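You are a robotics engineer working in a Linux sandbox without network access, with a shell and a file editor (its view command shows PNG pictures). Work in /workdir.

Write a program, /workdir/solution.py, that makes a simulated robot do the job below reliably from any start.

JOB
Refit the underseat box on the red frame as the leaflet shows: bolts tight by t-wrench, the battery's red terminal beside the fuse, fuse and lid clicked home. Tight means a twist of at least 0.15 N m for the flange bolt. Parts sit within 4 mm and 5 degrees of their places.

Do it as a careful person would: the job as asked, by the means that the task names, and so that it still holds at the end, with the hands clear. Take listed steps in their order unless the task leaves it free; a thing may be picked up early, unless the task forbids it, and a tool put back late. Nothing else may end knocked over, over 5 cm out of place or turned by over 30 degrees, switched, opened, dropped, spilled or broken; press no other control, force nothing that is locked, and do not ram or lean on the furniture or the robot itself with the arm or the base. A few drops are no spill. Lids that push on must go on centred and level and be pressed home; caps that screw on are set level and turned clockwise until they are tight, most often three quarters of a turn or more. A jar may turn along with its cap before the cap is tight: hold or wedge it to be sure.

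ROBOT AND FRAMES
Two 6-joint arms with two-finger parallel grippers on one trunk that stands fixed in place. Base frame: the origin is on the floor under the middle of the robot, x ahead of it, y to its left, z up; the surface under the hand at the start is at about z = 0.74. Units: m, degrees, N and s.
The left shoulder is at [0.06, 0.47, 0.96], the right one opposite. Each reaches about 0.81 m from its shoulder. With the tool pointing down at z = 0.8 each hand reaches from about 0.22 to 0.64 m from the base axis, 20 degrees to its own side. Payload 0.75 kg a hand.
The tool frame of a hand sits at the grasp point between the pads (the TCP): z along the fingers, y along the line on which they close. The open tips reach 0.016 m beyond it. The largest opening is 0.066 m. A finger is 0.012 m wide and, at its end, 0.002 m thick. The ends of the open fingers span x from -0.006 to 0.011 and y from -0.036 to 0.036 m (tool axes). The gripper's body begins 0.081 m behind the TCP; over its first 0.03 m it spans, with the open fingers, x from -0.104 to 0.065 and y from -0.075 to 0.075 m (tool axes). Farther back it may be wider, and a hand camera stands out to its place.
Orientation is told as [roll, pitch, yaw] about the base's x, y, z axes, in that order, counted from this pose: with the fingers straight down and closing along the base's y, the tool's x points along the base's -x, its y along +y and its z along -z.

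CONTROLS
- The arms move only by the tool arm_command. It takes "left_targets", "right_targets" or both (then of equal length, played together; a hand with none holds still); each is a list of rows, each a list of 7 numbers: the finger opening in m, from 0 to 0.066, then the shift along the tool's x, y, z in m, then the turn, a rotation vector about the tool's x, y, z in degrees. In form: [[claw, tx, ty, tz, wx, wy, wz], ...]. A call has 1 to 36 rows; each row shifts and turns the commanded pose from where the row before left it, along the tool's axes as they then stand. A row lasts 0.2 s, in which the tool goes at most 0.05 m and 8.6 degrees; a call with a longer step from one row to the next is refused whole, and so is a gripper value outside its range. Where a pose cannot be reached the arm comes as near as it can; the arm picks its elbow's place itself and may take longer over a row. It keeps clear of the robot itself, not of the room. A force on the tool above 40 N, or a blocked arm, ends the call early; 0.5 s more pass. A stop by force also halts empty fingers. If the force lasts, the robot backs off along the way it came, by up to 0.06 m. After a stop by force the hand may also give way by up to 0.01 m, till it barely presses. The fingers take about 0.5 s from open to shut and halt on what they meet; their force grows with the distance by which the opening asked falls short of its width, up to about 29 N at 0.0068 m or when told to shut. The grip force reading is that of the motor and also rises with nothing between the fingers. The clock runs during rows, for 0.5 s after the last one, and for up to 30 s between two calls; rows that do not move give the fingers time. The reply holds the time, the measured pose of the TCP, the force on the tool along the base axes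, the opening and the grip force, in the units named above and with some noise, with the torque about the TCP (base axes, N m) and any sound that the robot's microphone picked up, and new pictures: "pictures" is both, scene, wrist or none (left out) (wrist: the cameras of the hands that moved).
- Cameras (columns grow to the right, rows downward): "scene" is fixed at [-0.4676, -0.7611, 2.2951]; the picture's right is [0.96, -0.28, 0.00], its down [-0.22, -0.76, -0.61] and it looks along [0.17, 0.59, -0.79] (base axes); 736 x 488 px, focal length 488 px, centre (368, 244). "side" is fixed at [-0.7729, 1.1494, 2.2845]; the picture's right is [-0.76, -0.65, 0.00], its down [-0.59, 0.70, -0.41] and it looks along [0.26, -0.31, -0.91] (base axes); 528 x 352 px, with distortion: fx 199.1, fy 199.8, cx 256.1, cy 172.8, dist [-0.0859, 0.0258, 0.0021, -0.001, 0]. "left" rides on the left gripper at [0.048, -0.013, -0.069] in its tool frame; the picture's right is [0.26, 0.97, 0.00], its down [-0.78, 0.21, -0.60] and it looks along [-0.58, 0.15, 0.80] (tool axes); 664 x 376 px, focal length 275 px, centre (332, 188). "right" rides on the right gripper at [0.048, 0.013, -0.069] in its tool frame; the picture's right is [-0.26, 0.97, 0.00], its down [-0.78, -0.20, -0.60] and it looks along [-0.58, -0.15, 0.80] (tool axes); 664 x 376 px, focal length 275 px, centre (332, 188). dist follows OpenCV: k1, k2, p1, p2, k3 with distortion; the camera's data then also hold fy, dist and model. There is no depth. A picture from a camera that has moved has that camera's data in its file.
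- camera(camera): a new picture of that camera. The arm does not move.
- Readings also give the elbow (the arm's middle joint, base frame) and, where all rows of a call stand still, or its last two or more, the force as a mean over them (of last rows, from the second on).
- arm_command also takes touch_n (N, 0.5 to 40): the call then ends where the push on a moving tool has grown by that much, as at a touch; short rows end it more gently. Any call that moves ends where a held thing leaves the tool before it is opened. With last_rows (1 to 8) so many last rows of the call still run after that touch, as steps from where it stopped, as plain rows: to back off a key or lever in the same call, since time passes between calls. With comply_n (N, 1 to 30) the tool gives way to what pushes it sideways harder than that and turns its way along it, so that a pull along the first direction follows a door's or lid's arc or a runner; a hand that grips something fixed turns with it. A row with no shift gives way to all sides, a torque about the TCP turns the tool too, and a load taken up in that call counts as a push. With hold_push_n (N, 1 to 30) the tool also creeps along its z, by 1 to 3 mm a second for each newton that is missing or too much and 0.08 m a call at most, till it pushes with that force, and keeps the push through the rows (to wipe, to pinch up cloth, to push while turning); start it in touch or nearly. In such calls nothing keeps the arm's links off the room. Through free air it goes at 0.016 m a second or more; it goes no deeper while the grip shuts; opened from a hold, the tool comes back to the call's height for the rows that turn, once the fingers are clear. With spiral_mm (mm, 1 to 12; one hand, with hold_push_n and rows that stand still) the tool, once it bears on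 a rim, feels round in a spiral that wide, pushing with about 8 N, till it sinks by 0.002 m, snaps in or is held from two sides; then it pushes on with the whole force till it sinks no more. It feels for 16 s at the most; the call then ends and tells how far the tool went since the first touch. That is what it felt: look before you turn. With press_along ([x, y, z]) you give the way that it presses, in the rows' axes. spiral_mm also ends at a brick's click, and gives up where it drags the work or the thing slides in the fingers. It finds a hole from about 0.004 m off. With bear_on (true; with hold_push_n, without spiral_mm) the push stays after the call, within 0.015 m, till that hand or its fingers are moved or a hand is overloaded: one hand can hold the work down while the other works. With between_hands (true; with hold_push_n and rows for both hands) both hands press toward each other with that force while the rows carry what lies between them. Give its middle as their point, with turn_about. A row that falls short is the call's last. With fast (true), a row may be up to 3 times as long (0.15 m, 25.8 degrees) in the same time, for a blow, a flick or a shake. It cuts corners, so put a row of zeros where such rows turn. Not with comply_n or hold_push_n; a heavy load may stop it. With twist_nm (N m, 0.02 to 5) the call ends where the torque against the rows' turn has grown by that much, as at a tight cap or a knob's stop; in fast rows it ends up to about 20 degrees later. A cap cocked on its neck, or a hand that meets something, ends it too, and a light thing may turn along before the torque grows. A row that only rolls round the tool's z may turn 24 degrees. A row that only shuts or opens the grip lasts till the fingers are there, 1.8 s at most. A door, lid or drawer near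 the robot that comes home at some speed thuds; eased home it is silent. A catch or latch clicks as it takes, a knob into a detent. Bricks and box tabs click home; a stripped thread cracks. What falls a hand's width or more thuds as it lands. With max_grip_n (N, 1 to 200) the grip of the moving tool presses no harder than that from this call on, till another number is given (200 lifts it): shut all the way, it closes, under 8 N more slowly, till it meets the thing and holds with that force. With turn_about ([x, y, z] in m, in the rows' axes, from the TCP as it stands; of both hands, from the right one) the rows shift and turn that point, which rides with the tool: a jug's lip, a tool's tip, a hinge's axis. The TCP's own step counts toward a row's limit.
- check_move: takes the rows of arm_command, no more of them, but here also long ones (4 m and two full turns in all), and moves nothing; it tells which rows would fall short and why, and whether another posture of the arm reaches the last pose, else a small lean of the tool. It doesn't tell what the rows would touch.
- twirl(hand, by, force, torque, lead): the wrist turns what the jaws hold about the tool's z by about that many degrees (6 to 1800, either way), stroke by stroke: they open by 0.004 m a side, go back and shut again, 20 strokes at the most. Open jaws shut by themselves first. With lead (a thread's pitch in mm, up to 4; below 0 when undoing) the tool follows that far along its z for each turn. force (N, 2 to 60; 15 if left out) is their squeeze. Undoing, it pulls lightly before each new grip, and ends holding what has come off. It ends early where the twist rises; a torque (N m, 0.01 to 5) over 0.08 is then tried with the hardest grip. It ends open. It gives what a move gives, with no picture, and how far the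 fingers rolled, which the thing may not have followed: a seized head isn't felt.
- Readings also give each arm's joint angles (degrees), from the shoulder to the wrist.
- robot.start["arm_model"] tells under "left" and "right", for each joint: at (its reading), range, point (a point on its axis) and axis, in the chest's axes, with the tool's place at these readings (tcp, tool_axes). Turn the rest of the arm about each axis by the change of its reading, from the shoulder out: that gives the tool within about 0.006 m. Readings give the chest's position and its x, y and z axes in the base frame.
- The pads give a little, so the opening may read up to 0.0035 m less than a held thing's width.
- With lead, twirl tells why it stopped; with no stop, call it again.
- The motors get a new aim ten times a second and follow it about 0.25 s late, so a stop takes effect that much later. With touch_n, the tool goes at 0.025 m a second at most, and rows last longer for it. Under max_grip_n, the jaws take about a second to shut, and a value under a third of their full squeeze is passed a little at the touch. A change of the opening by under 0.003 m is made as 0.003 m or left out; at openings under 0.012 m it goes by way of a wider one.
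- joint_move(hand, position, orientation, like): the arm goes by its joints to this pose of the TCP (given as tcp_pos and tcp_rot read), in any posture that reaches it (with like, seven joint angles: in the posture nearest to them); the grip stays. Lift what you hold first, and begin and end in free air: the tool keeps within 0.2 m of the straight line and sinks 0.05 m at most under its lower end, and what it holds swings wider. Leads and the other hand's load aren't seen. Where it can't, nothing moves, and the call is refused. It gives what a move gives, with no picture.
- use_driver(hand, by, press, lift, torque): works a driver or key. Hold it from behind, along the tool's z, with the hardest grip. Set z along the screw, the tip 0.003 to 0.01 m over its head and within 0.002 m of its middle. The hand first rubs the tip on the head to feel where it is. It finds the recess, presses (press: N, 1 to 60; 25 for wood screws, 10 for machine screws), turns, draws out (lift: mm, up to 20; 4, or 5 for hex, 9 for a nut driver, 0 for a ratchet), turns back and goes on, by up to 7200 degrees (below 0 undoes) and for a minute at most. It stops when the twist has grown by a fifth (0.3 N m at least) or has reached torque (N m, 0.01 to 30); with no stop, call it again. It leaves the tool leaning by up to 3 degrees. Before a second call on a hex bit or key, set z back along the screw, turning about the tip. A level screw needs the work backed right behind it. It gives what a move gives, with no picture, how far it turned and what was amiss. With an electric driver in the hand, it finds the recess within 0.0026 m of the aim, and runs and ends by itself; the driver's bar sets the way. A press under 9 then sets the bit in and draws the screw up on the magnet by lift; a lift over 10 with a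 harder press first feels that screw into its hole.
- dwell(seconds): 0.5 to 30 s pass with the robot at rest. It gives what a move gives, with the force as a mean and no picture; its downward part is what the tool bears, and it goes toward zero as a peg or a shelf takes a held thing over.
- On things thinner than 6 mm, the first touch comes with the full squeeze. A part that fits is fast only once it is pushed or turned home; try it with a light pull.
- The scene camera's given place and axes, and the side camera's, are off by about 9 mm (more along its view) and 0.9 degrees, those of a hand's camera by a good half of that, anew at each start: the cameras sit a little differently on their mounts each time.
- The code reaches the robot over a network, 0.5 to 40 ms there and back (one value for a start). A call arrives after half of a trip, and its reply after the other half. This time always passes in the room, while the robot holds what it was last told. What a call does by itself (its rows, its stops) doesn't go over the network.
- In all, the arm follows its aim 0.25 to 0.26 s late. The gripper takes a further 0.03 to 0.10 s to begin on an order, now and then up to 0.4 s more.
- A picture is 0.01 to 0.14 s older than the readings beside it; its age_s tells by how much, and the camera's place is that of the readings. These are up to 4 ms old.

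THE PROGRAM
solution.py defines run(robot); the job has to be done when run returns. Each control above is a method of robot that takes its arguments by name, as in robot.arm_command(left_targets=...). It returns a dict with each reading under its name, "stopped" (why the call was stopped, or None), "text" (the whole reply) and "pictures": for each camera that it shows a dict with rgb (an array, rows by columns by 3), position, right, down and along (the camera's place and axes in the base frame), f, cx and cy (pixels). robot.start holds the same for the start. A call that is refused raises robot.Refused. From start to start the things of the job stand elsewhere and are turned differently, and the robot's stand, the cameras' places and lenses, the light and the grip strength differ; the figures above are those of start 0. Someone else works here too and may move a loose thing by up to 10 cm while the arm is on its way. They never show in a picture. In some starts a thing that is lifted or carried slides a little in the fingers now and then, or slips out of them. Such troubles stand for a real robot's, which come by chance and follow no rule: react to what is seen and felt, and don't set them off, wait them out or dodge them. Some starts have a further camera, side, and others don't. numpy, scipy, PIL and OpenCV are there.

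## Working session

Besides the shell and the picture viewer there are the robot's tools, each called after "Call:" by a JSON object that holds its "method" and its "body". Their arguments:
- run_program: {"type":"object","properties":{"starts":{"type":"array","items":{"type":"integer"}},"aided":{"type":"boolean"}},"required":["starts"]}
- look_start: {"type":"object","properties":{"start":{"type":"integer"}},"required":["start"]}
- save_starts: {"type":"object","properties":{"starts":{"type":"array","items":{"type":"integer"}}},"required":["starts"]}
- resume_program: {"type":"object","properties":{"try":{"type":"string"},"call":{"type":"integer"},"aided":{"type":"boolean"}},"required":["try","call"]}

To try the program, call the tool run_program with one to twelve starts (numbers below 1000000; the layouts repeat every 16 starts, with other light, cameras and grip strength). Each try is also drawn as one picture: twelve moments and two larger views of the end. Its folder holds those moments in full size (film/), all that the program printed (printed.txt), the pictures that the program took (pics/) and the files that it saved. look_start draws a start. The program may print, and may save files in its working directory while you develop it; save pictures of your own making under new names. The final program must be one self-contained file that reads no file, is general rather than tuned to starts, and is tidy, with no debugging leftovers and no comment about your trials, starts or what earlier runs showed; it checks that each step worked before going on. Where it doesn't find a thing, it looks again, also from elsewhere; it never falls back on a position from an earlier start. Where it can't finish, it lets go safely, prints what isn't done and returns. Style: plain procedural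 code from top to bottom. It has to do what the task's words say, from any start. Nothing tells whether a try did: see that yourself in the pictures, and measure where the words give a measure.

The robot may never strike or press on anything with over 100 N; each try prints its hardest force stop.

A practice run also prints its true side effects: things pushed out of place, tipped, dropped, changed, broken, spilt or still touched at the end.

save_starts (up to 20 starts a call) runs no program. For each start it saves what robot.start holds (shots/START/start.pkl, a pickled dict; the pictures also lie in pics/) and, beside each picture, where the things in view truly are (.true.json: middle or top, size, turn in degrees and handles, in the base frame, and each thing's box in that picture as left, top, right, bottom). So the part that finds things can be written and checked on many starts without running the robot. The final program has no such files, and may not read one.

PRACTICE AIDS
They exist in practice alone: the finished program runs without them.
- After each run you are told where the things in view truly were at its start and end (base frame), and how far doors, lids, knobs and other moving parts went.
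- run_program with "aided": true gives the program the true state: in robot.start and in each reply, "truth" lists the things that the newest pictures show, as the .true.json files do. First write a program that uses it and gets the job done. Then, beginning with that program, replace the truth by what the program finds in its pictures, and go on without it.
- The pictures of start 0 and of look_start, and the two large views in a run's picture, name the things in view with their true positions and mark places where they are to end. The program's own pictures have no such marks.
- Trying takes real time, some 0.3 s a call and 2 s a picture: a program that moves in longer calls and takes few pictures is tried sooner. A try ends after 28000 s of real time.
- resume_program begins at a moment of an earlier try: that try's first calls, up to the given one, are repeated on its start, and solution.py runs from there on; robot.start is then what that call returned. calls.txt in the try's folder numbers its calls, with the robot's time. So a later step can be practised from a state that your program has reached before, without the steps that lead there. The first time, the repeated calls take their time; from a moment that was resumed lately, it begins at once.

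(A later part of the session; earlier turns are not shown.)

```bash
cd /workdir && cat src/p3*.py src/p6*.py
```

```text
# ------------------------------------------------------------ keeping clear

def block(T, xs, ys, zs):
    """The six faces of a block that spans these ranges (mm) in the frame T."""
    normals = np.r_[T[:3, :3].T, -T[:3, :3].T]
    reach = np.array([xs[1], ys[1], zs[1], -xs[0], -ys[0], -zs[0]]) * MM
    return np.c_[normals, reach + normals @ T[:3, 3]]


def lattice(xs, ys, zs, spacing=20):
    """Points that fill a block with these ranges (mm)."""
    rows = [np.linspace(a, b, int(np.ceil((b - a) / spacing)) + 1) for a, b in (xs, ys, zs)]
    return np.array(list(product(*rows))) * MM


def finger_outline(depths):
    """Points round one finger at these depths behind its tip (mm); y counts from its pad."""
    points = []
    for d in depths:
        back = np.interp(d, [0, 16, 66, 76, 97], [-2, -7, -29, -29, -22])
        front = np.interp(d, [0, 16, 46, 64, 97], [7.5, 11, 18, 28, 22])
        thick = np.interp(d, [0, 16, 56, 97], [2, 8.5, 25, 26])
        points += product((back, (back + front) / 2, front), (0, thick), [16 - d])
    return np.array(points) * MM


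FINGER = finger_outline([0, 4, 8, 13, 19, 26, 35, 45, 56, 66, 80, 95])
GRIPPER = np.r_[lattice((-32, 25), (-75, 75), (-100, -81)), lattice((-104, -80), (-25, 25), (-130, -98)),
                lattice((-70, -50), (-25, 25), (-135, -108)), lattice((43, 65), (-25, 25), (-88, -68))]


def links(h, q):
    """Balls that cover the arm from the shoulder to the back of the gripper."""
    _, points, T = chain(h, actual(h, q))
    stations = points[1], points[2], points[3], at(T, -0.115 * Z)
    return at(ARM[h]['base'], np.concatenate([np.linspace(a, b, n + 1)[1:]
                                              for a, b, n in zip(stations, stations[1:], (6, 10, 3))]))


def hand_points(gap):
    finger = FINGER + Y * gap / 2
    return np.r_[finger, finger * [1, -1, 1], GRIPPER]


def distances(points, skip=()):
    """How far each point is from the nearest thing."""
    result = np.full(len(points), 1.0) if 'table' in skip else points[:, 2] - NOW['table']
    faces = [b for name, blocks in WORLD.items() if name not in skip for b in blocks]
    if faces:
        faces = np.transpose(faces, (1, 0, 2))
        heights = faces[..., :3] @ points.T - faces[..., 3:]
        result = np.minimum(result, heights.max(0).min(0))
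    return result


def clearance(h, q, gap=None, skip=(), tips=0.0):
    """The room that arm, hand and load have at q; the fingertips may come closer by `tips`."""
    T, balls = tool_at(h, q), links(h, q)
    local = np.r_[hand_points(ARM[h]['gap'] if gap is None else gap),
                  ARM[h]['held'][:0 if 'load' in skip else None]]
    points = np.r_[at(T, local), balls]
    allowance = np.r_[tips * np.clip((local[:, 2] + 0.05) / 0.04, 0, 1), np.full(len(balls), -0.037)]
    own = np.r_[points[:len(local)], balls[15:16] * [1, 1, 0]] - SHOULDER[h]
    own[:, 2] = np.maximum(own[:, 2], 0)
    room = min(np.min(distances(points, skip) + allowance), np.linalg.norm(own, axis=1).min() - 0.11)
    if 'other arm' not in skip:
        g = OTHER[h]
        others = np.r_[links(g, ARM[g]['q'])[6:], at(goal(g), np.r_[hand_points(ARM[g]['gap']), ARM[g]['held']][::5])]
        if np.linalg.norm(others - T[:3, 3], axis=1).min() < 0.4:
            gaps = np.linalg.norm(points[::3, None] - others, axis=2) + np.minimum(allowance[::3, None], 0)
            room = min(room, gaps[:, :13].min() - 0.045, gaps[:, 13:].min() - 0.02)
    return room


def least_room(h, qs, gap=None, skip=(), tips=0.0):
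    return -1 if qs is None else min(clearance(h, q, gap, skip, tips) for q in qs)


def parked(h):
    return np.array([-5 * SIDE[h], -35, 115, 0, 85, 0.0])


def posture(h, T, margin=3):
    """The usual posture for a pose of the tool, or None."""
    return solve(h, T, parked(h) * [1, 1, 1, 1, -T[2, 2], 1], margin)


def way_out(h, q, gap, margin):
    """Small steps, upward by preference, that lead from q to where the arm has room."""
    qs = [q]
    while len(qs) < 12 and clearance(h, qs[-1], gap) < margin:
        T = tool_at(h, qs[-1])
        ways = unit([Z, -T[:3, 2], Z - T[:3, 2] + 1e-6, Z + X, Z - X, Z + Y, Z - Y])
        steps = [(solve(h, shift(0.01 * way) @ T, qs[-1], 1), 0.003 * way[2]) for way in ways]
        steps = [(clearance(h, step, gap) + bonus, step) for step, bonus in steps if step is not None]
        if not steps:
            break
        qs.append(max(steps, key=lambda step: step[0])[1])
    return qs


def route(h, q1, gap=None, margin=0.015):
    """A way for the joints to q1 that keeps clear of everything, or None."""
    gap = max(ARM[h]['gap'], gap or 0)
    first, last = way_out(h, ARM[h]['q'], gap, margin), way_out(h, q1, gap, margin)
    q0, q1 = first[-1], last[-1]
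    nodes = [q0, q1, parked(h)]
    for q in (q0, q1):
        T = tool_at(h, q)
        for rise, back in product((0, 0.04, 0.1, 0.18), (0, 0.05, 0.12)):
            nodes.append(solve(h, up(rise) @ T @ up(-back), q) if rise or back else None)
        nodes += [np.r_[q[0], parked(h)[1:3], q[3:]], np.r_[q[0], parked(h)[1:5], q[5]]]
        nodes += [q + by * np.array([0, -1, 0, 0, 0.8, 0]) for by in (10, 20)]
    nodes += list((q0 + q1) / 2 + RANDOM.normal(0, 1, (30, 6)) * [15, 15, 15, 25, 25, 25] - [0, 15, 0, 0, 0, 0])
    nodes = np.array([q for q in nodes if q is not None and np.all((q > LOWEST) & (q < HIGHEST))])
    cost = np.linalg.norm((nodes[:, None] - nodes) * [1, 1, 1, 0.4, 0.4, 0.2], axis=2) + 10
    rooms, checked = {}, {}

    def room(q):
        tipped = ARM[h]['mass'] > 0.1 and slant((tool_at(h, q) @ ARM[h]['inside'])[:3, 2]) > lean
        return -1 if tipped else clearance(h, q, gap)

    lean = 25 + (slant((goal(h) @ ARM[h]['inside'])[:3, 2]) if ARM[h]['thing'] else 0)
    while True:
        length, before = dijkstra(sparse.csr_matrix(cost), indices=1, return_predecessors=True)
        if np.isinf(length[0]):
            return None
        i, way = 0, first[1:]
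        while i != 1:
            j = before[i]
            for k in {i, j} - set(rooms):
                rooms[k] = room(nodes[k])
            if j > 1 and rooms[j] < margin:
                cost[j], cost[:, j] = 0, 0
                break
            if (i, j) not in checked:
                need = min(margin, rooms[i] - MM, rooms[j] - MM)
                rises = nodes[j][1] < nodes[i][1] - 1
                checked[i, j] = all(room(q) > need and not (rises and strain(h, q) > STALL)
                                    for q in arc(h, nodes[i], nodes[j], 0.02, 7))
            if not checked[i, j]:
                cost[i, j] = cost[j, i] = 0
                break
            way += arc(h, nodes[i], nodes[j]) + [nodes[j]] * int(j != 1)
            i = j
        else:
            return way + last[::-1]


def travel(h, q, gap=None):
    if q is None:
        raise Failed('a place is out of reach of the %s arm' % h)
    for margin in (0.05, 0.05, 0.035, 0.02) if ARM[h]['mass'] > HEAVY else (0.015, 0.015, 0.01, 0.006):
        way = route(h, q, gap, margin)
        if way is not None and follow(h, way, gap):
            return learn(h)
    raise Failed('there is no free way for the %s arm' % h)


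def park(h):
    if np.abs(ARM[h]['q'] - parked(h)).max() > 2:
        travel(h, parked(h))


# ------------------------------------------------ ways to hold and to move them

def tool_on(R, point, pad=PAD):
    """The pose of a tool that is turned by R and has its pads at a point."""
    return pose(R, point - R @ pad)


def facing(direction, closing):
    """The turn of a tool that points along a direction and closes along another."""
    z = unit(direction)
    y = unit(closing - z * (z @ closing))
    return np.c_[np.cross(y, z), y, z]


def grips(point, closing, leans, width, gap, dislike=0.0, direction=-Z, seats=True):
    """Grips on a point of a thing (mm), leaning about the line on which the fingers close. The fingers
    read `width` on it and open by `gap` to take it; `seats` tells if it can be fitted in such a grip."""
    return [dict(tool=tool_on(facing(rot(closing, -lean) @ direction, s * closing), np.array(point) * MM),
                 width=width * MM, gap=gap * MM, dislike=dislike + 0.4 * (min(abs(lean), 60) / 45) ** 2, seats=seats)
            for lean in leans for s in (1, -1)]


def wall_grips(xs, depth):
    """Grips on the long walls of the box, `depth` under their rim."""
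    found = []
    for x, side in product(xs, (1, -1)):
        y, beyond = np.interp([x, x + 1], *RIM[:len(RIM) // 2].T) * -1
        R = rz(bearing([1, beyond - y]) * side) @ rot(X, -4.5 * side)
        point = np.array([x, side * (y - 2), 109.4]) - depth * R[:, 2]
        found += grips(point, R[:, 1] * side, range(-30, 31, 10), 3.5, 30, abs(x - np.mean(xs)) / 40, -R[:, 2])
    return found


LEANS = list(product([0], (0, -8, 8, -15, 15)))
SKEWS = list(product((0, -15, 15, -30, 30), (0, -12, 12)))
KIND = dict(
    frame=dict(model=FRAME, blocks=frame_blocks, centre=(0, 0, 110)),
    rack=dict(model=RACK, blocks=rack_blocks, centre=(0, 0, 10)),
    stand=dict(model=STAND, blocks=stand_blocks, centre=(0, 0, STAND_TOP)),
    wrench=dict(model=WRENCH, blocks=wrench_blocks, mass=0.19, centre=(0, 0, 120), rests=[np.eye(3)]),
    box=dict(model=BOX, hull=BOX_HULL, blocks=box_blocks, mass=0.5, centre=(0, 0, 50), rests=[np.eye(3)], rise=0.04,
             doubt=[1, 1, 1, 4, 1, 1], skews=[(0, 0)], grips=wall_grips((-12, 14, 40), 24)),
    battery=dict(model=BATTERY, blocks=battery_blocks, mass=0.45, centre=(0, 0, 42), rests=[np.eye(3)], rise=0.04,
                 doubt=[2, 1, 2, 2, 3, 2], skews=LEANS,
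                 grips=grips((0, 0, 70), X, (-42, -35, -25, -12, 0, 12, 25, 35, 42), 38.5, 60)),
    lid=dict(model=LID, blocks=lid_blocks, mass=0.05, centre=(5, 0, 3), rests=[np.eye(3)], rise=0.04,
             doubt=[2, 1, 2, 2, 3, 2], skews=LEANS,
             grips=grips((21, 0, 11), X, (-42, -35, -25, -12, 0, 12, 25, 35, 42), 9, 26)),
    fuse=dict(model=FUSE, blocks=fuse_blocks, mass=0.01, centre=(0, 0, 17), rests=[ry(87), np.eye(3)], rise=0.035,
              lies=[ry(87), ry(101), ry(73), ry(88) @ rz(90), ry(0), ry(180)], doubt=[1, 0.5, 1, 1, 4, 3], skews=SKEWS,
              grips=grips((0, 0, 28), Y, (-30, -20, -10, 0, 10, 20, 30), 20.5, 34)
              + grips((0, 0, 27), Y, (-43, 43), 20.5, 34, seats=False)
              + grips((0, 0, 24), Y, (-115, -90, -65, 65, 90, 115), 20.5, 34, seats=False)
              + grips((0, 0, 24), X, (-115, -90, -65, -43, 43, 65, 90, 115), 15, 28, 0.3, seats=False)
              + grips((0, 0, 17), Z, (-25, 0, 25), 33.5, 48, 1.5, X, False)
              + grips((0, 0, 17), Z, (-25, 0, 25), 33.5, 48, 1.5, -X, False)),
    bolt=dict(model=BOLT, blocks=bolt_blocks, mass=0.01, centre=(0, 0, 3), rests=[ry(106)], rise=0.035,
              lies=[ry(106) @ rz(30), ry(100), ry(65) @ rz(15), ry(180)],
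              doubt=[0.8, 0.5, 0.8, 2, 4, 3], skews=SKEWS,
              grips=grips((0, 0, 3.5), Y, (22, 35, 48, 55, 60, 63), 12.6, 24)[1::2]
              + grips((0, 0, 3.5), Y, (35, 50, 63, 80, 93, 106, 120, 137, 150), 12.6, 24, seats=False)
              + grips((0, 0, 3.5), Y, (65, 80, 93, 106, 120, 137, 150), 12.6, 19, 1, seats=False)
              + grips((0, 0, -7), Y, (80, 106, 128, 148), 4.3, 12, 1.5, seats=False)
              + grips((0, 0, -0.5), Z, (-20, 0, 20), 18.5, 28, 2, X, False)))


def kind(name):
    return KIND[name.split()[0]]


def outline(name):
    points = kind(name).get('hull', kind(name)['model'])['points']
    return points[::len(points) // (500 if name == 'box' else 150) + 1]


def resting(model, R, place):
    """The pose of a shape that is turned by R and lies on the surface at `place`."""
    points = model['points'] @ R.T
    return pose(R, place - [*(points[:, :2].min(0) + points[:, :2].max(0)) / 2, min(points[:, 2].min(), 0)])


def load_of(name, tool):
    """The mass of a thing, and its centre in the frame of a tool that has this pose on it."""
    return kind(name)['mass'], at(inv(tool), np.array(kind(name)['centre']) * MM)


def effort(h, name, poses, grip, gap):
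    """How awkward it is to lead a thing through some poses in a grip; infinite where it can't be done."""
    tools = [P @ grip['tool'] for P in poses]
    q = posture(h, tools[0]) if abs(tools[0][2, 1]) < 0.3 and tools[0][2, 2] < -0.4 else None
    rest = None if q is None else trace(h, q, tools[1:])
    if rest is None:
        return np.inf
    qs, skip = np.array([q] + rest), (name, 'other arm', 'load')
    room = least_room(h, qs, gap, skip, 0.002)
    if room < 0.0005:
        return np.inf
    around = least_room(h, qs, gap, skip + ('table',), 0.012)
    wants = ((40 - qs[:, 2].min()) / 15, (25 - np.abs(qs[:, 4]).min()) / 8, (0.006 - room) / 0.002,
             (0.014 - around) / 0.007, (strain(h, q, load_of(name, grip['tool'])) - STALL + 0.5) / 0.8)
    return grip['dislike'] + np.sum(np.maximum(wants, 0) ** 2)


def slide(h, name, P, T):
    """The shift over the table that brings a thing at P, with the tool on it at T, to where it can be lifted."""
    load, points = load_of(name, inv(P) @ T), at(P, outline(name))
    inward = bearing(SHOULDER[h] - T[:3, 3])
    for skip, far, turn in product(([], BOLTS + ['fuse']), np.arange(0, 0.2, 0.02), (0, -20, 20, -40, 40, -60, 60)):
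        by, skip = far * rz(inward + turn) @ X, (name, 'table', 'other arm', *skip)
        q = posture(h, shift(by) @ T)
        if q is not None and strain(h, q, load) < STALL - 0.25 - 0.1 * NOW['chance']:
            if not far or all(distances(points + t * by, skip).min() > 0.004 for t in np.linspace(0.2, 1, 9)) \
                    and least_room(h, straight(h, q, T), 0.04, skip + ('load',)) > 0.003:
                return by
    return None


def lifts(P, height):
    return [up(z) @ P for z in np.linspace(0.003, height, int(height / 0.04) + 2)]


def rest_places(name, near):
    """Poses in which a thing can be put down on the way: on the table and clear of the rest."""
    spots = NOW['spots'][distances(NOW['spots'], (name, 'table')) > 0.025]
    reach = np.array([np.linalg.norm(spots - SHOULDER[h], axis=1) for h in HANDS])
    room = np.minimum(distances(spots + 0.05 * Z, (name, 'table')), 0.09)
    wishes = [reach.max(0), np.linalg.norm(spots - near, axis=1), *np.abs(reach - 0.55)]
    places = []
    for R, yaw in product(kind(name)['rests'], range(0, 360, 20)):
        P = resting(kind(name)['model'], rz(yaw) @ R, np.zeros(3))
        points = at(P, outline(name))
        chosen = []
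        for wish in wishes:
            order = np.argsort(wish - 3 * room + 0.2 * wishes[0])[:150]
            spot = next((s for s in spots[order] if distances(points + s, (name, 'table')).min() > 0.008), None)
            if spot is not None and all(np.linalg.norm(spot - other) > 0.05 for other in chosen):
                chosen.append(spot)
        places += [shift(spot) @ P for spot in chosen]
    return places


def efforts(h, name, grip, endings, places):
    """The effort of fitting a thing by each of the endings in a grip, and of having it at each place."""
    return np.array([effort(h, name, way, grip, grip['width'] + 0.005) if grip['seats'] else np.inf for way in endings]
                    + [effort(h, name, lifts(P, kind(name)['rise']), grip, grip['gap']) for P in places])


def plan(name, P, endings, chance=0.0):
    """How to take a thing at P so that it gets to its place with the least effort, directly or by way of
    places where it is taken anew. Gives the hand, the grip, the tool's pose, those places and what is
    left to do from each. With no endings the thing only has to be put aside."""
    keys = [(h, grip) for h in HANDS for grip in kind(name)['grips']]
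    places, n = rest_places(name, P[:3, 3]), len(endings)
    table = np.array([efforts(h, name, grip, endings, places) for h, grip in keys])
    left = np.r_[np.zeros(n), np.full(len(places), np.inf if n else 0)]
    for _ in range(3 if n else 0):
        left[n:] = (table[:, n:] + (table + left).min(1, keepdims=True)).min(0) + 3
    if name.startswith('bolt'):
        P = pose(rz(bearing(P[:3, 2])) @ ry(slant(P[:3, 2])), P[:3, 3])
    spins = range(0, 360, 20) if name.startswith('bolt') and P[2, 2] < -0.9 else [0]
    options = []
    for (k, (h, grip)), spin, (yaw, lean) in product(enumerate(keys), spins, kind(name)['skews']):
        skew = abs(yaw) / 8 + abs(lean) / 5
        bound = (table[k] + left)[n if skew else 0:].min(initial=np.inf) + skew + RANDOM.uniform(0, chance)
        S = P @ pose(rz(spin))
        T = S @ grip['tool']
        S = about(at(T, PAD), rz(yaw) @ rot(np.cross(Z, T[:3, 1]), lean)) @ S
        options.append((bound, h, dict(grip, seats=grip['seats'] and not skew), S))
    best = (np.inf,)
    for bound, h, grip, S in sorted(options, key=lambda option: option[0]):
        if bound + grip['dislike'] < best[0]:
            total = bound + effort(h, name, lifts(S, kind(name)['rise']), grip, grip['gap'])
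            if total < best[0] and slide(h, name, P, S @ grip['tool']) is not None:
                best = total, h, grip, S @ grip['tool']
    if np.isinf(best[0]):
        raise Failed('no hand can bring the %s to its place' % name)
    return (*best[1:], places, left)
```

```bash
cd /workdir && cat src/p8.py src/p9.py src/p9b.py
```

```text
# ------------------------------------------------------ taking and putting

def lowest(h, T, gap, name, most=0.003):
    """The tool's pose T, raised just enough for the fingers to stay off what is around."""
    poses = [up(z) @ T for z in np.arange(0, most + 1e-6, 0.0005)]
    return max(poses, key=lambda U: min(distances(at(U, hand_points(gap)), (name,)).min(), 0.0005))


def go_above(h, T, height, gap=None):
    """Travel to a place above T, in the posture that also reaches T."""
    travel(h, solve(h, up(height) @ T, posture(h, T, 1.5), 1.5), gap)


def pinch(h, T, gap):
    """Lower the tool to T with the fingers open by `gap`, shut them and give their opening."""
    line(h, up(0.008) @ T, gap, step=0.008)
    learn(h)
    settle(h, up(0.008) @ T, tolerance=0.0007, tries=4)
    line(h, T, step=0.003)
    settle(h, T, tolerance=0.001, tries=2)
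    return grip(h, 0)


def carry(h, name, I):
    """Note that a hand holds a thing, whose pose in the tool frame is I."""
    hold(h, name, at(I, outline(name)), *load_of(name, inv(I)))
    ARM[h]['inside'] = I
    WORLD.pop(name, None)


def held(h):
    """The pose of the thing in a hand."""
    return here(h) @ ARM[h]['inside']


def see_held(view, name, I):
    """The pose near I, in the tool frame, of a thing between the fingers, and its score."""
    fingers = [ConvexHull(part).equations * [1, 1, 1, -1] for part in finger_parts(view['gap'])]
    views = [dict(view, camera=ARM[view['hand']]['mount'], free=np.pad(np.ones((HEIGHT - 6, WIDTH - 6)), 3))]
    if name not in BOLTS:
        return refine(views, kind(name)['model'], I, kind(name)['doubt'], solids=fingers, pivot=PAD)
    J, score = max((refine(views, BOLT_CLOSE, I @ pose(rz(spin)), kind(name)['doubt'], solids=fingers, pivot=PAD)
                    for spin in range(0, 60, 8)), key=lambda fit: fit[1])
    return J @ pose(rz(bearing((inv(J) @ I)[:3, 0]))), score


def check_hold(h):
    """Make sure that a hand still holds its thing, and see how it sits between the fingers."""
    name, how = ARM[h]['thing'], ARM[h]['grip']
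    if abs(opening(h) - how['width']) > 0.0015 + 0.2 * how['width'] or opening(h) < 0.001:
        raise Failed('the %s is not well in the hand' % name)
    if how['seats']:
        I, score = see_held(snap(h), name, ARM[h]['inside'])
        print('   hold', name, desc(inv(ARM[h]['inside']) @ I), round(score, 2), opening(h), 'tilt %.0f' % slant((here(h) @ I)[:3, 2]), NOW['is'](name, here(h) @ I))  # DBG
        if score > 0.15:
            carry(h, name, I)


def take(h, name, how, T):
    """Pick a thing up from where it is known to be, with the tool at T."""
    K, P = kind(name), PLACE[name]
    q = solve(h, up(K['rise']) @ T, posture(h, T), 1.5)
    travel(h, q, next((gap for gap in (0.066, 0.045) if clearance(h, q, gap) > 0.006), how['gap']))
    seen, score = refine([snap(h)], K['model'], P, [1.2, 1.2, 0.3, 0.3, 0.3, K['doubt'][5]], pull=0.005)
    print('   pre', name, h, desc(T), ((seen - P)[:3, 3] * 1000).round(1), round(score, 2), NOW['is'](name, seen))  # DBG
    if score < 0.1:
        raise Failed('the %s is not where it was' % name)
    by, T = slide(h, name, P, T), seen @ inv(P) @ T
    put(name, seen)
    if pinch(h, lowest(h, T, how['gap'], name), how['gap']) < 0.001:
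        NOW['missed'].append(middle(name))
        raise Failed('the fingers missed the %s' % name)
    I = shift((inv(here(h)) @ T)[:3, 3] * [1, 0, 1]) @ inv(how['tool'])
    if by.any():
        T = shift(by) @ T
        put(name, shift(by) @ seen)
        line(h, up(0.001) @ T, step=0.003)
        learn(h, 0.5)
        print('   slid', by, desc(inv(T) @ here(h)), strain(h, joints(h), load_of(name, inv(I))))  # DBG
    ARM[h].update(grip=how, taken=goal(h))
    carry(h, name, I)
    line(h, up(K['rise']) @ T, step=0.008)
    check_hold(h)


def let_go(h, gap, rise):
    """Open the fingers and raise the hand."""
    hold(h)
    follow(h, [joints(h)], gap)
    line(h, up(rise) @ goal(h), step=0.008)


def put_down(h, P):
    """Set the held thing down at P."""
    name, gap = ARM[h]['thing'], ARM[h]['grip']['gap']
    T, rise = lowest(h, P @ inv(ARM[h]['inside']), gap, name), kind(name)['rise']
    print('   put down', name, desc(P))  # DBG
    go_above(h, T, rise)
    line(h, T, step=0.005)
    put(name, P)
    let_go(h, gap, rise)


def ways_on(h, endings, places, left):
    """The effort of each way to go on with the thing in a hand, as it is seen to sit there or else as it was
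    meant to: the endings, the places, and last of all putting it back."""
    name, how = ARM[h]['thing'], ARM[h]['grip']
    for tool in (inv(ARM[h]['inside']), how['tool']):
        costs = efforts(h, name, dict(how, tool=tool), endings, places) + left
        if np.isfinite(costs.min(initial=np.inf)):
            break
    return np.r_[costs, 1e3]


def where_taken(h):
    """The pose of the held thing with the hand back where it took it."""
    P = ARM[h]['taken'] @ ARM[h]['inside']
    heights = [at(T, outline(ARM[h]['thing']))[:, 2].min() for T in (P, PLACE[ARM[h]['thing']])]
    return up(max(0, heights[1] - heights[0])) @ P


def fetch(name, endings):
    """Bring a thing above its place, in a grip in which it can be fitted there; gives the hand and the
    ending that it can take. With no endings, the thing is put aside."""
    for leg in range(6):
        locate(name)
        h, how, T, places, left = plan(name, PLACE[name], endings, NOW['chance'])
        park(OTHER[h])
        take(h, name, how, T)
        k = ways_on(h, endings, places, left).argmin()
        if k < len(endings):
            go_above(h, endings[k][0] @ inv(ARM[h]['inside']), (endings[k][-1] - endings[k][0])[2, 3])
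            check_hold(h)
            return h, endings[k]
        put_down(h, (places + [where_taken(h)])[k - len(endings)])
        if not endings:
            return None
    raise Failed('the %s could not be brought into a good grip' % name)


def enter(h, P, mouth, entry, play, lever, check):
    """Lower the held thing toward P and by `entry` into an opening whose mouth is `mouth` above P.
    Where it lands on the rim, try again beside that place. Gives the tool's pose that takes it on to P."""
    ahead = unit((P @ inv(ARM[h]['inside']))[:3, :3] @ (Z - X) * [1, 1, 0] + 1e-9)
    beside = np.cross(Z, ahead)
    for a, b in [(0, 0), (-0.6, 0), *-ring(1.1, 6)[[1, 5, 3, 0, 2, 4]], *-ring(2, 7)]:
        I = ARM[h]['inside']
        T = shift((a * ahead + b * beside) * play) @ P @ inv(I)
        line(h, up(mouth + 0.0045) @ T, step=0.008)
        learn(h)
        settle(h, up(mouth + 0.0035) @ T, I[:3, 3], 0.3 * play + 0.0001, lever, 6)
        line(h, up(mouth - entry) @ T, step=0.003)
        print('   enter', a, b, desc(inv(P) @ held(h)), NOW['spy'](h))  # DBG
        if held(h)[2, 3] < P[2, 3] + mouth - 0.35 * entry:
            return shift((here(h) - T)[:3, 3] * [1, 1, 0]) @ T
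        line(h, up(mouth + 0.008) @ T, step=0.004)
        check(h)
    raise Failed('the %s does not go in' % ARM[h]['thing'])


# ------------------------------------------------------ the box and its parts

def hole(name, n, height):
    return at(PLACE[name], np.r_[HOLES[n], height] * MM)


def see_ring(views, model, point):
    """The middle of a hole or collar that is expected at a point."""
    T, score = refine(views, model, shift(point), [2, 2, 0.7, 0, 0, 0], (3, 2, 2, 1, 1, 0, 0, 0))
    print('   ring', ((T[:3, 3] - point) * 1000).round(1), round(score, 2))  # DBG
    if score < 0.15:
        raise Failed('a hole for a bolt is not seen')
    return T[:3, 3]


def see_box(x):
    """Look at the part of the box around x (mm), and note where the box is as seen from there."""
    views = look(at(PLACE['box'], np.array([x, 0, 105]) * MM), 0.2, 3, ('box', 'frame', 'battery'), (0, 40))
    B, score = refine(views, BOX, PLACE['box'], [2, 2, 1, 0.3, 0.2, 0.5])
    print('   box', desc(B), round(score, 2), NOW['is']('box', B))  # DBG
    if score < SURE:
        raise Failed('the box is not seen on the frame')
    put('box', B)


def fit_box():
    """Clear the frame, note where two of its holes are, and lower the box into it."""
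    seat = level(PLACE['frame']) @ up(BOX_RISE * MM)
    for name in ['fuse'] + BOLTS:
        if name in WORLD and cv2.pointPolygonTest(np.float32(RIM), at(inv(seat), middle(name))[:2] / MM, True) > -45:
            fetch(name, [])
    for n in {0, 2} - set(THREADS):
        views = look(hole('frame', n, PLATE_TOP), 0.15, 3, ('frame',), (0, 35))
        THREADS[n] = see_ring(views, THREAD, hole('frame', n, PLATE_TOP)), views
    first, second = THREADS[0][0], THREADS[2][0]
    R = rz(bearing(second - first) - bearing(HOLES[2] - HOLES[0]))
    seat = pose(R, (first + second) / 2 - R @ np.r_[(HOLES[0] + HOLES[2]) / 2, PLATE_TOP - BOX_RISE] * MM)
    h, _ = fetch('box', [lifts(up(0.02) @ seat, 0.125)])
    for height in (0.135, 0.122, 0.075, 0.03):
        T = up(height) @ seat @ inv(ARM[h]['inside'])
        line(h, T, step=0.005)
        learn(h)
        settle(h, T, ARM[h]['centre'], 0.002, 0.15, 4)
        print('   box at', height, desc(inv(seat) @ held(h)), 'strain', strain(h, joints(h)))  # DBG
        if height > 0.1:
            check_hold(h)
    line(h, up(0.006) @ seat @ inv(ARM[h]['inside']), step=0.004)
    put('box', seat)
    let_go(h, 0.012, 0.06)
    see_box(0)
    if apart(PLACE['box'], seat) > 0.006 or angle(PLACE['box'], seat) > 2:
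        raise Failed('the box does not sit on the frame')
    FITTED.add('box')


def collar_error(n):
    """How far the n-th collar has to move to be over its hole, as seen from where the hole was seen."""
    thread, views = THREADS[n]
    park(OTHER[views[0]['hand']])
    above = thread + (COLLAR_TOP + BOX_RISE - PLATE_TOP) * MM * Z
    return (above - see_ring([look_again(view) for view in views], COLLAR, above)) * [1, 1, 0]


def drag_box(end, by):
    """Take the wall of the box near one of its ends, and shift it a little."""
    options = [(effort(h, 'box', lifts(PLACE['box'], 0.03), how, 0.014), h, how)
               for h in HANDS for how in wall_grips((105 * end, 120 * end), 4)]
    cost, h, how = min(options, key=lambda option: option[0])
    if np.isinf(cost):
        raise Failed('no hand reaches the end of the box')
    park(OTHER[h])
    T = PLACE['box'] @ how['tool']
    go_above(h, T, 0.03, 0.014)
    pinch(h, T, 0.014)
    slide = ((here(h) - T)[:3, 3] @ T[:3, 1]) * T[:3, 1]
    settle(h, shift((by - slide) * [1, 1, 0]) @ here(h), tolerance=0.0004, tries=5)
    let_go(h, 0.014, 0.03)


def line_up_box():
    """Bring the collars of the box over the frame's holes."""
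    for attempt in range(8):
        errors = {np.sign(HOLES[n][0]): collar_error(n) for n in THREADS}
        print('   line up', {k: (e * 1000).round(1) for k, e in errors.items()})  # DBG
        end = max(errors, key=lambda end: np.linalg.norm(errors[end]))
        if np.linalg.norm(errors[end]) < 0.0011 + 0.00015 * attempt:
            return
        see_box(140 * end)
        drag_box(end, 0.85 * errors[end])
    raise Failed('the box could not be lined up with the holes')


def start_bolt(n):
    """Set a bolt into the n-th hole and give it a first turn with the fingers."""
    name = BOLTS[n]
    collar = hole('box', n, COLLAR_TOP)
    seat = shift(see_ring(look(collar, 0.15, 3, ('box', 'frame'), (0, 40)), COLLAR, collar) + 0.0048 * Z)
    stages = (0, 0), (0, 20), (0, 40), (0.03, 40), (0.03, 20), (0.03, 0)
    endings = [[up(z) @ seat @ pose(rz(yaw - turn)) for z, turn in stages] for yaw in range(0, 360, 15)]
    h, way = fetch(name, endings)
    T = enter(h, way[0], 0.0052, 0.0065, 0.0012, 0.012, check_hold)
    foot = at(T, ARM[h]['inside'][:3, 3])
    qs = trace(h, ARM[h]['q'], [up(-0.003) @ about(foot, rz(-turn)) @ T for turn in range(5, 41, 5)])
    if qs is None or not follow(h, qs):
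        raise Failed('the %s cannot be turned' % name)
    print('   turned', desc(inv(seat) @ held(h)), NOW['spy'](h))  # DBG
    put(name, seat)
    let_go(h, 0.022, 0.03)
    views = look(middle(name), 0.13, 2, (name, 'box'), (25, 60))
    P, score = max((refine(views, BOLT, seat @ pose(rz(yaw)), [1, 1, 1, 3, 3, 8], solids=WORLD['box'])
                    for yaw in (0, 20, 40)), key=lambda fit: fit[1])
    print('   started', desc(inv(seat) @ P), round(score, 2), NOW['is'](name, P))  # DBG
    if score < 0.12 or slant(P[:3, 2]) > 8 or P[2, 3] > seat[2, 3] + 0.003:
        raise Failed('the %s does not stand in its hole' % name)
    put(name, pose(rz(bearing(P[:3, 0])), P[:3, 3]))
    FITTED.add(name)


def press_home(h, T):
    """Lower the held thing to T and push it straight down, harder each time, until it is heard to click."""
    clicks = NOW['clicks']
    line(h, T, step=0.003)
    q = ARM[h]['q']
    down = torques(h, q, -Z, PAD)
    for force in range(4, 29, 4):
        send(h, [aim(h, q, np.clip(down / 0.05, -1, 1)) + np.degrees(force * down / STIFFNESS)] * 3)
        print('   press', force, desc(held(h)), NOW['read'][h + '_wrist_force'], NOW['read'][h + '_ft_torque'])  # DBG
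        if NOW['clicks'] > clicks:
            return
    raise Failed('the %s does not click home' % ARM[h]['thing'])


def fit_battery():
    """The battery's red terminal is at its low y, as is the fuse in the box."""
    see_box(-110)
    seat = PLACE['box'] @ shift(np.array([-111.9, 0, 4.4]) * MM)
    h, _ = fetch('battery', [lifts(up(0.015) @ seat, 0.1)])
    T = enter(h, seat, 0.0296, 0.006, 0.002, 0.04, check_hold)
    low = next((z for z in (0.002, 0.005, 0.008, 0.012)
                if least_room(h, straight(h, ARM[h]['q'], up(z) @ T), 0.044, ('load',), 0.002) > 0.001), 0.015)
    line(h, up(low) @ T, step=0.004)
    print('   lowered', low, desc(inv(seat) @ held(h)), NOW['spy'](h))  # DBG
    put('battery', seat)
    let_go(h, 0.046, 0.05)
    views = look(middle('battery') + 0.045 * Z, 0.2, 2, ('box', 'battery'))
    P, score = refine(views, BATTERY, seat, [2, 2, 3, 2, 2, 2], solids=WORLD['box'])
    print('   fitted', desc(inv(seat) @ P), round(score, 2), NOW['is']('battery', P))  # DBG
    if score < 0.15 or apart(P @ up(0.07), seat @ up(0.07)) > 0.004 or angle(P, seat) > 4:
        raise Failed('the battery does not sit in its well')
    FITTED.add('battery')


def fit_fuse():
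    see_box(SOCKET[0])
    h, way = fetch('fuse', [lifts(PLACE['box'] @ pose(rz(yaw), (SOCKET - 14 * Z) * MM), 0.06) for yaw in (0, 180)])
    seat = up(-0.003) @ way[0]
    press_home(h, enter(h, seat, 0.011, 0.008, 0.0008, 0.015, check_hold))
    put('fuse', seat)
    FITTED.add('fuse')
    let_go(h, 0.03, 0.06)


def fit_lid():
    see_box(-107)
    seat = PLACE['box'] @ shift(np.array([-107, 0, 99.5]) * MM)
    h, _ = fetch('lid', [lifts(seat, 0.04)])
    I = ARM[h]['inside']
    line(h, up(0.014) @ seat @ inv(I), step=0.008)
    learn(h)
    settle(h, up(0.013) @ seat @ inv(I), I[:3, 3], 0.0005, 0.06)
    press_home(h, seat @ inv(I))
    put('lid', seat)
    FITTED.add('lid')
    let_go(h, 0.026, 0.04)


# ------------------------------------------------------------------ the job

def recover():
    """After a mishap: put down what is held, or note where it was lost, and get the hands clear."""
    for name in ('unseen', 'astray'):
        WORLD.pop(name, None)
    for h in HANDS:
        name = ARM[h]['thing']
        if name and opening(h) < 0.0015:
            PLACE[name] = up(NOW['table'] - held(h)[2, 3]) @ held(h)
            hold(h)
        elif name and name != 'wrench':
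            places = rest_places(name, held(h)[:3, 3])
            put_down(h, (places + [where_taken(h)])[ways_on(h, [], places, 0).argmin()])
        if not ARM[h]['thing']:
            grip(h, min(opening(h) + 0.012, 0.066))
            park(h)


STEPS = [('finding the things', explore, ()), ('the box on the frame', fit_box, ()),
         ('lining up the box', line_up_box, ()),
         *[('starting %s' % name, start_bolt, (n,)) for n, name in enumerate(BOLTS)],
         *[('tightening %s' % name, tighten, (n,)) for n, name in enumerate(BOLTS)],
         ('the wrench back in its stand', return_wrench, ()),
         ('the battery', fit_battery, ()), ('the fuse', fit_fuse, ()), ('the lid', fit_lid, ())]


def do(step, arguments):
    """Do a step, trying again after a mishap; tells if it got done."""
    for attempt in range(5):
        NOW['chance'] = attempt
        try:
            if attempt:
                recover()
            step(*arguments)
            return True
        except (Failed, NOW['robot'].Refused) as trouble:
            print('Trouble:', trouble)
    return False


def run(robot):
    begin(robot)
    left = list(STEPS)
    while left and do(*left[0][1:]):
        left.pop(0)
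    do(recover, ())
    print('Not done: ' + ', '.join(what for what, _, _ in left) if left else 'Done.')
```

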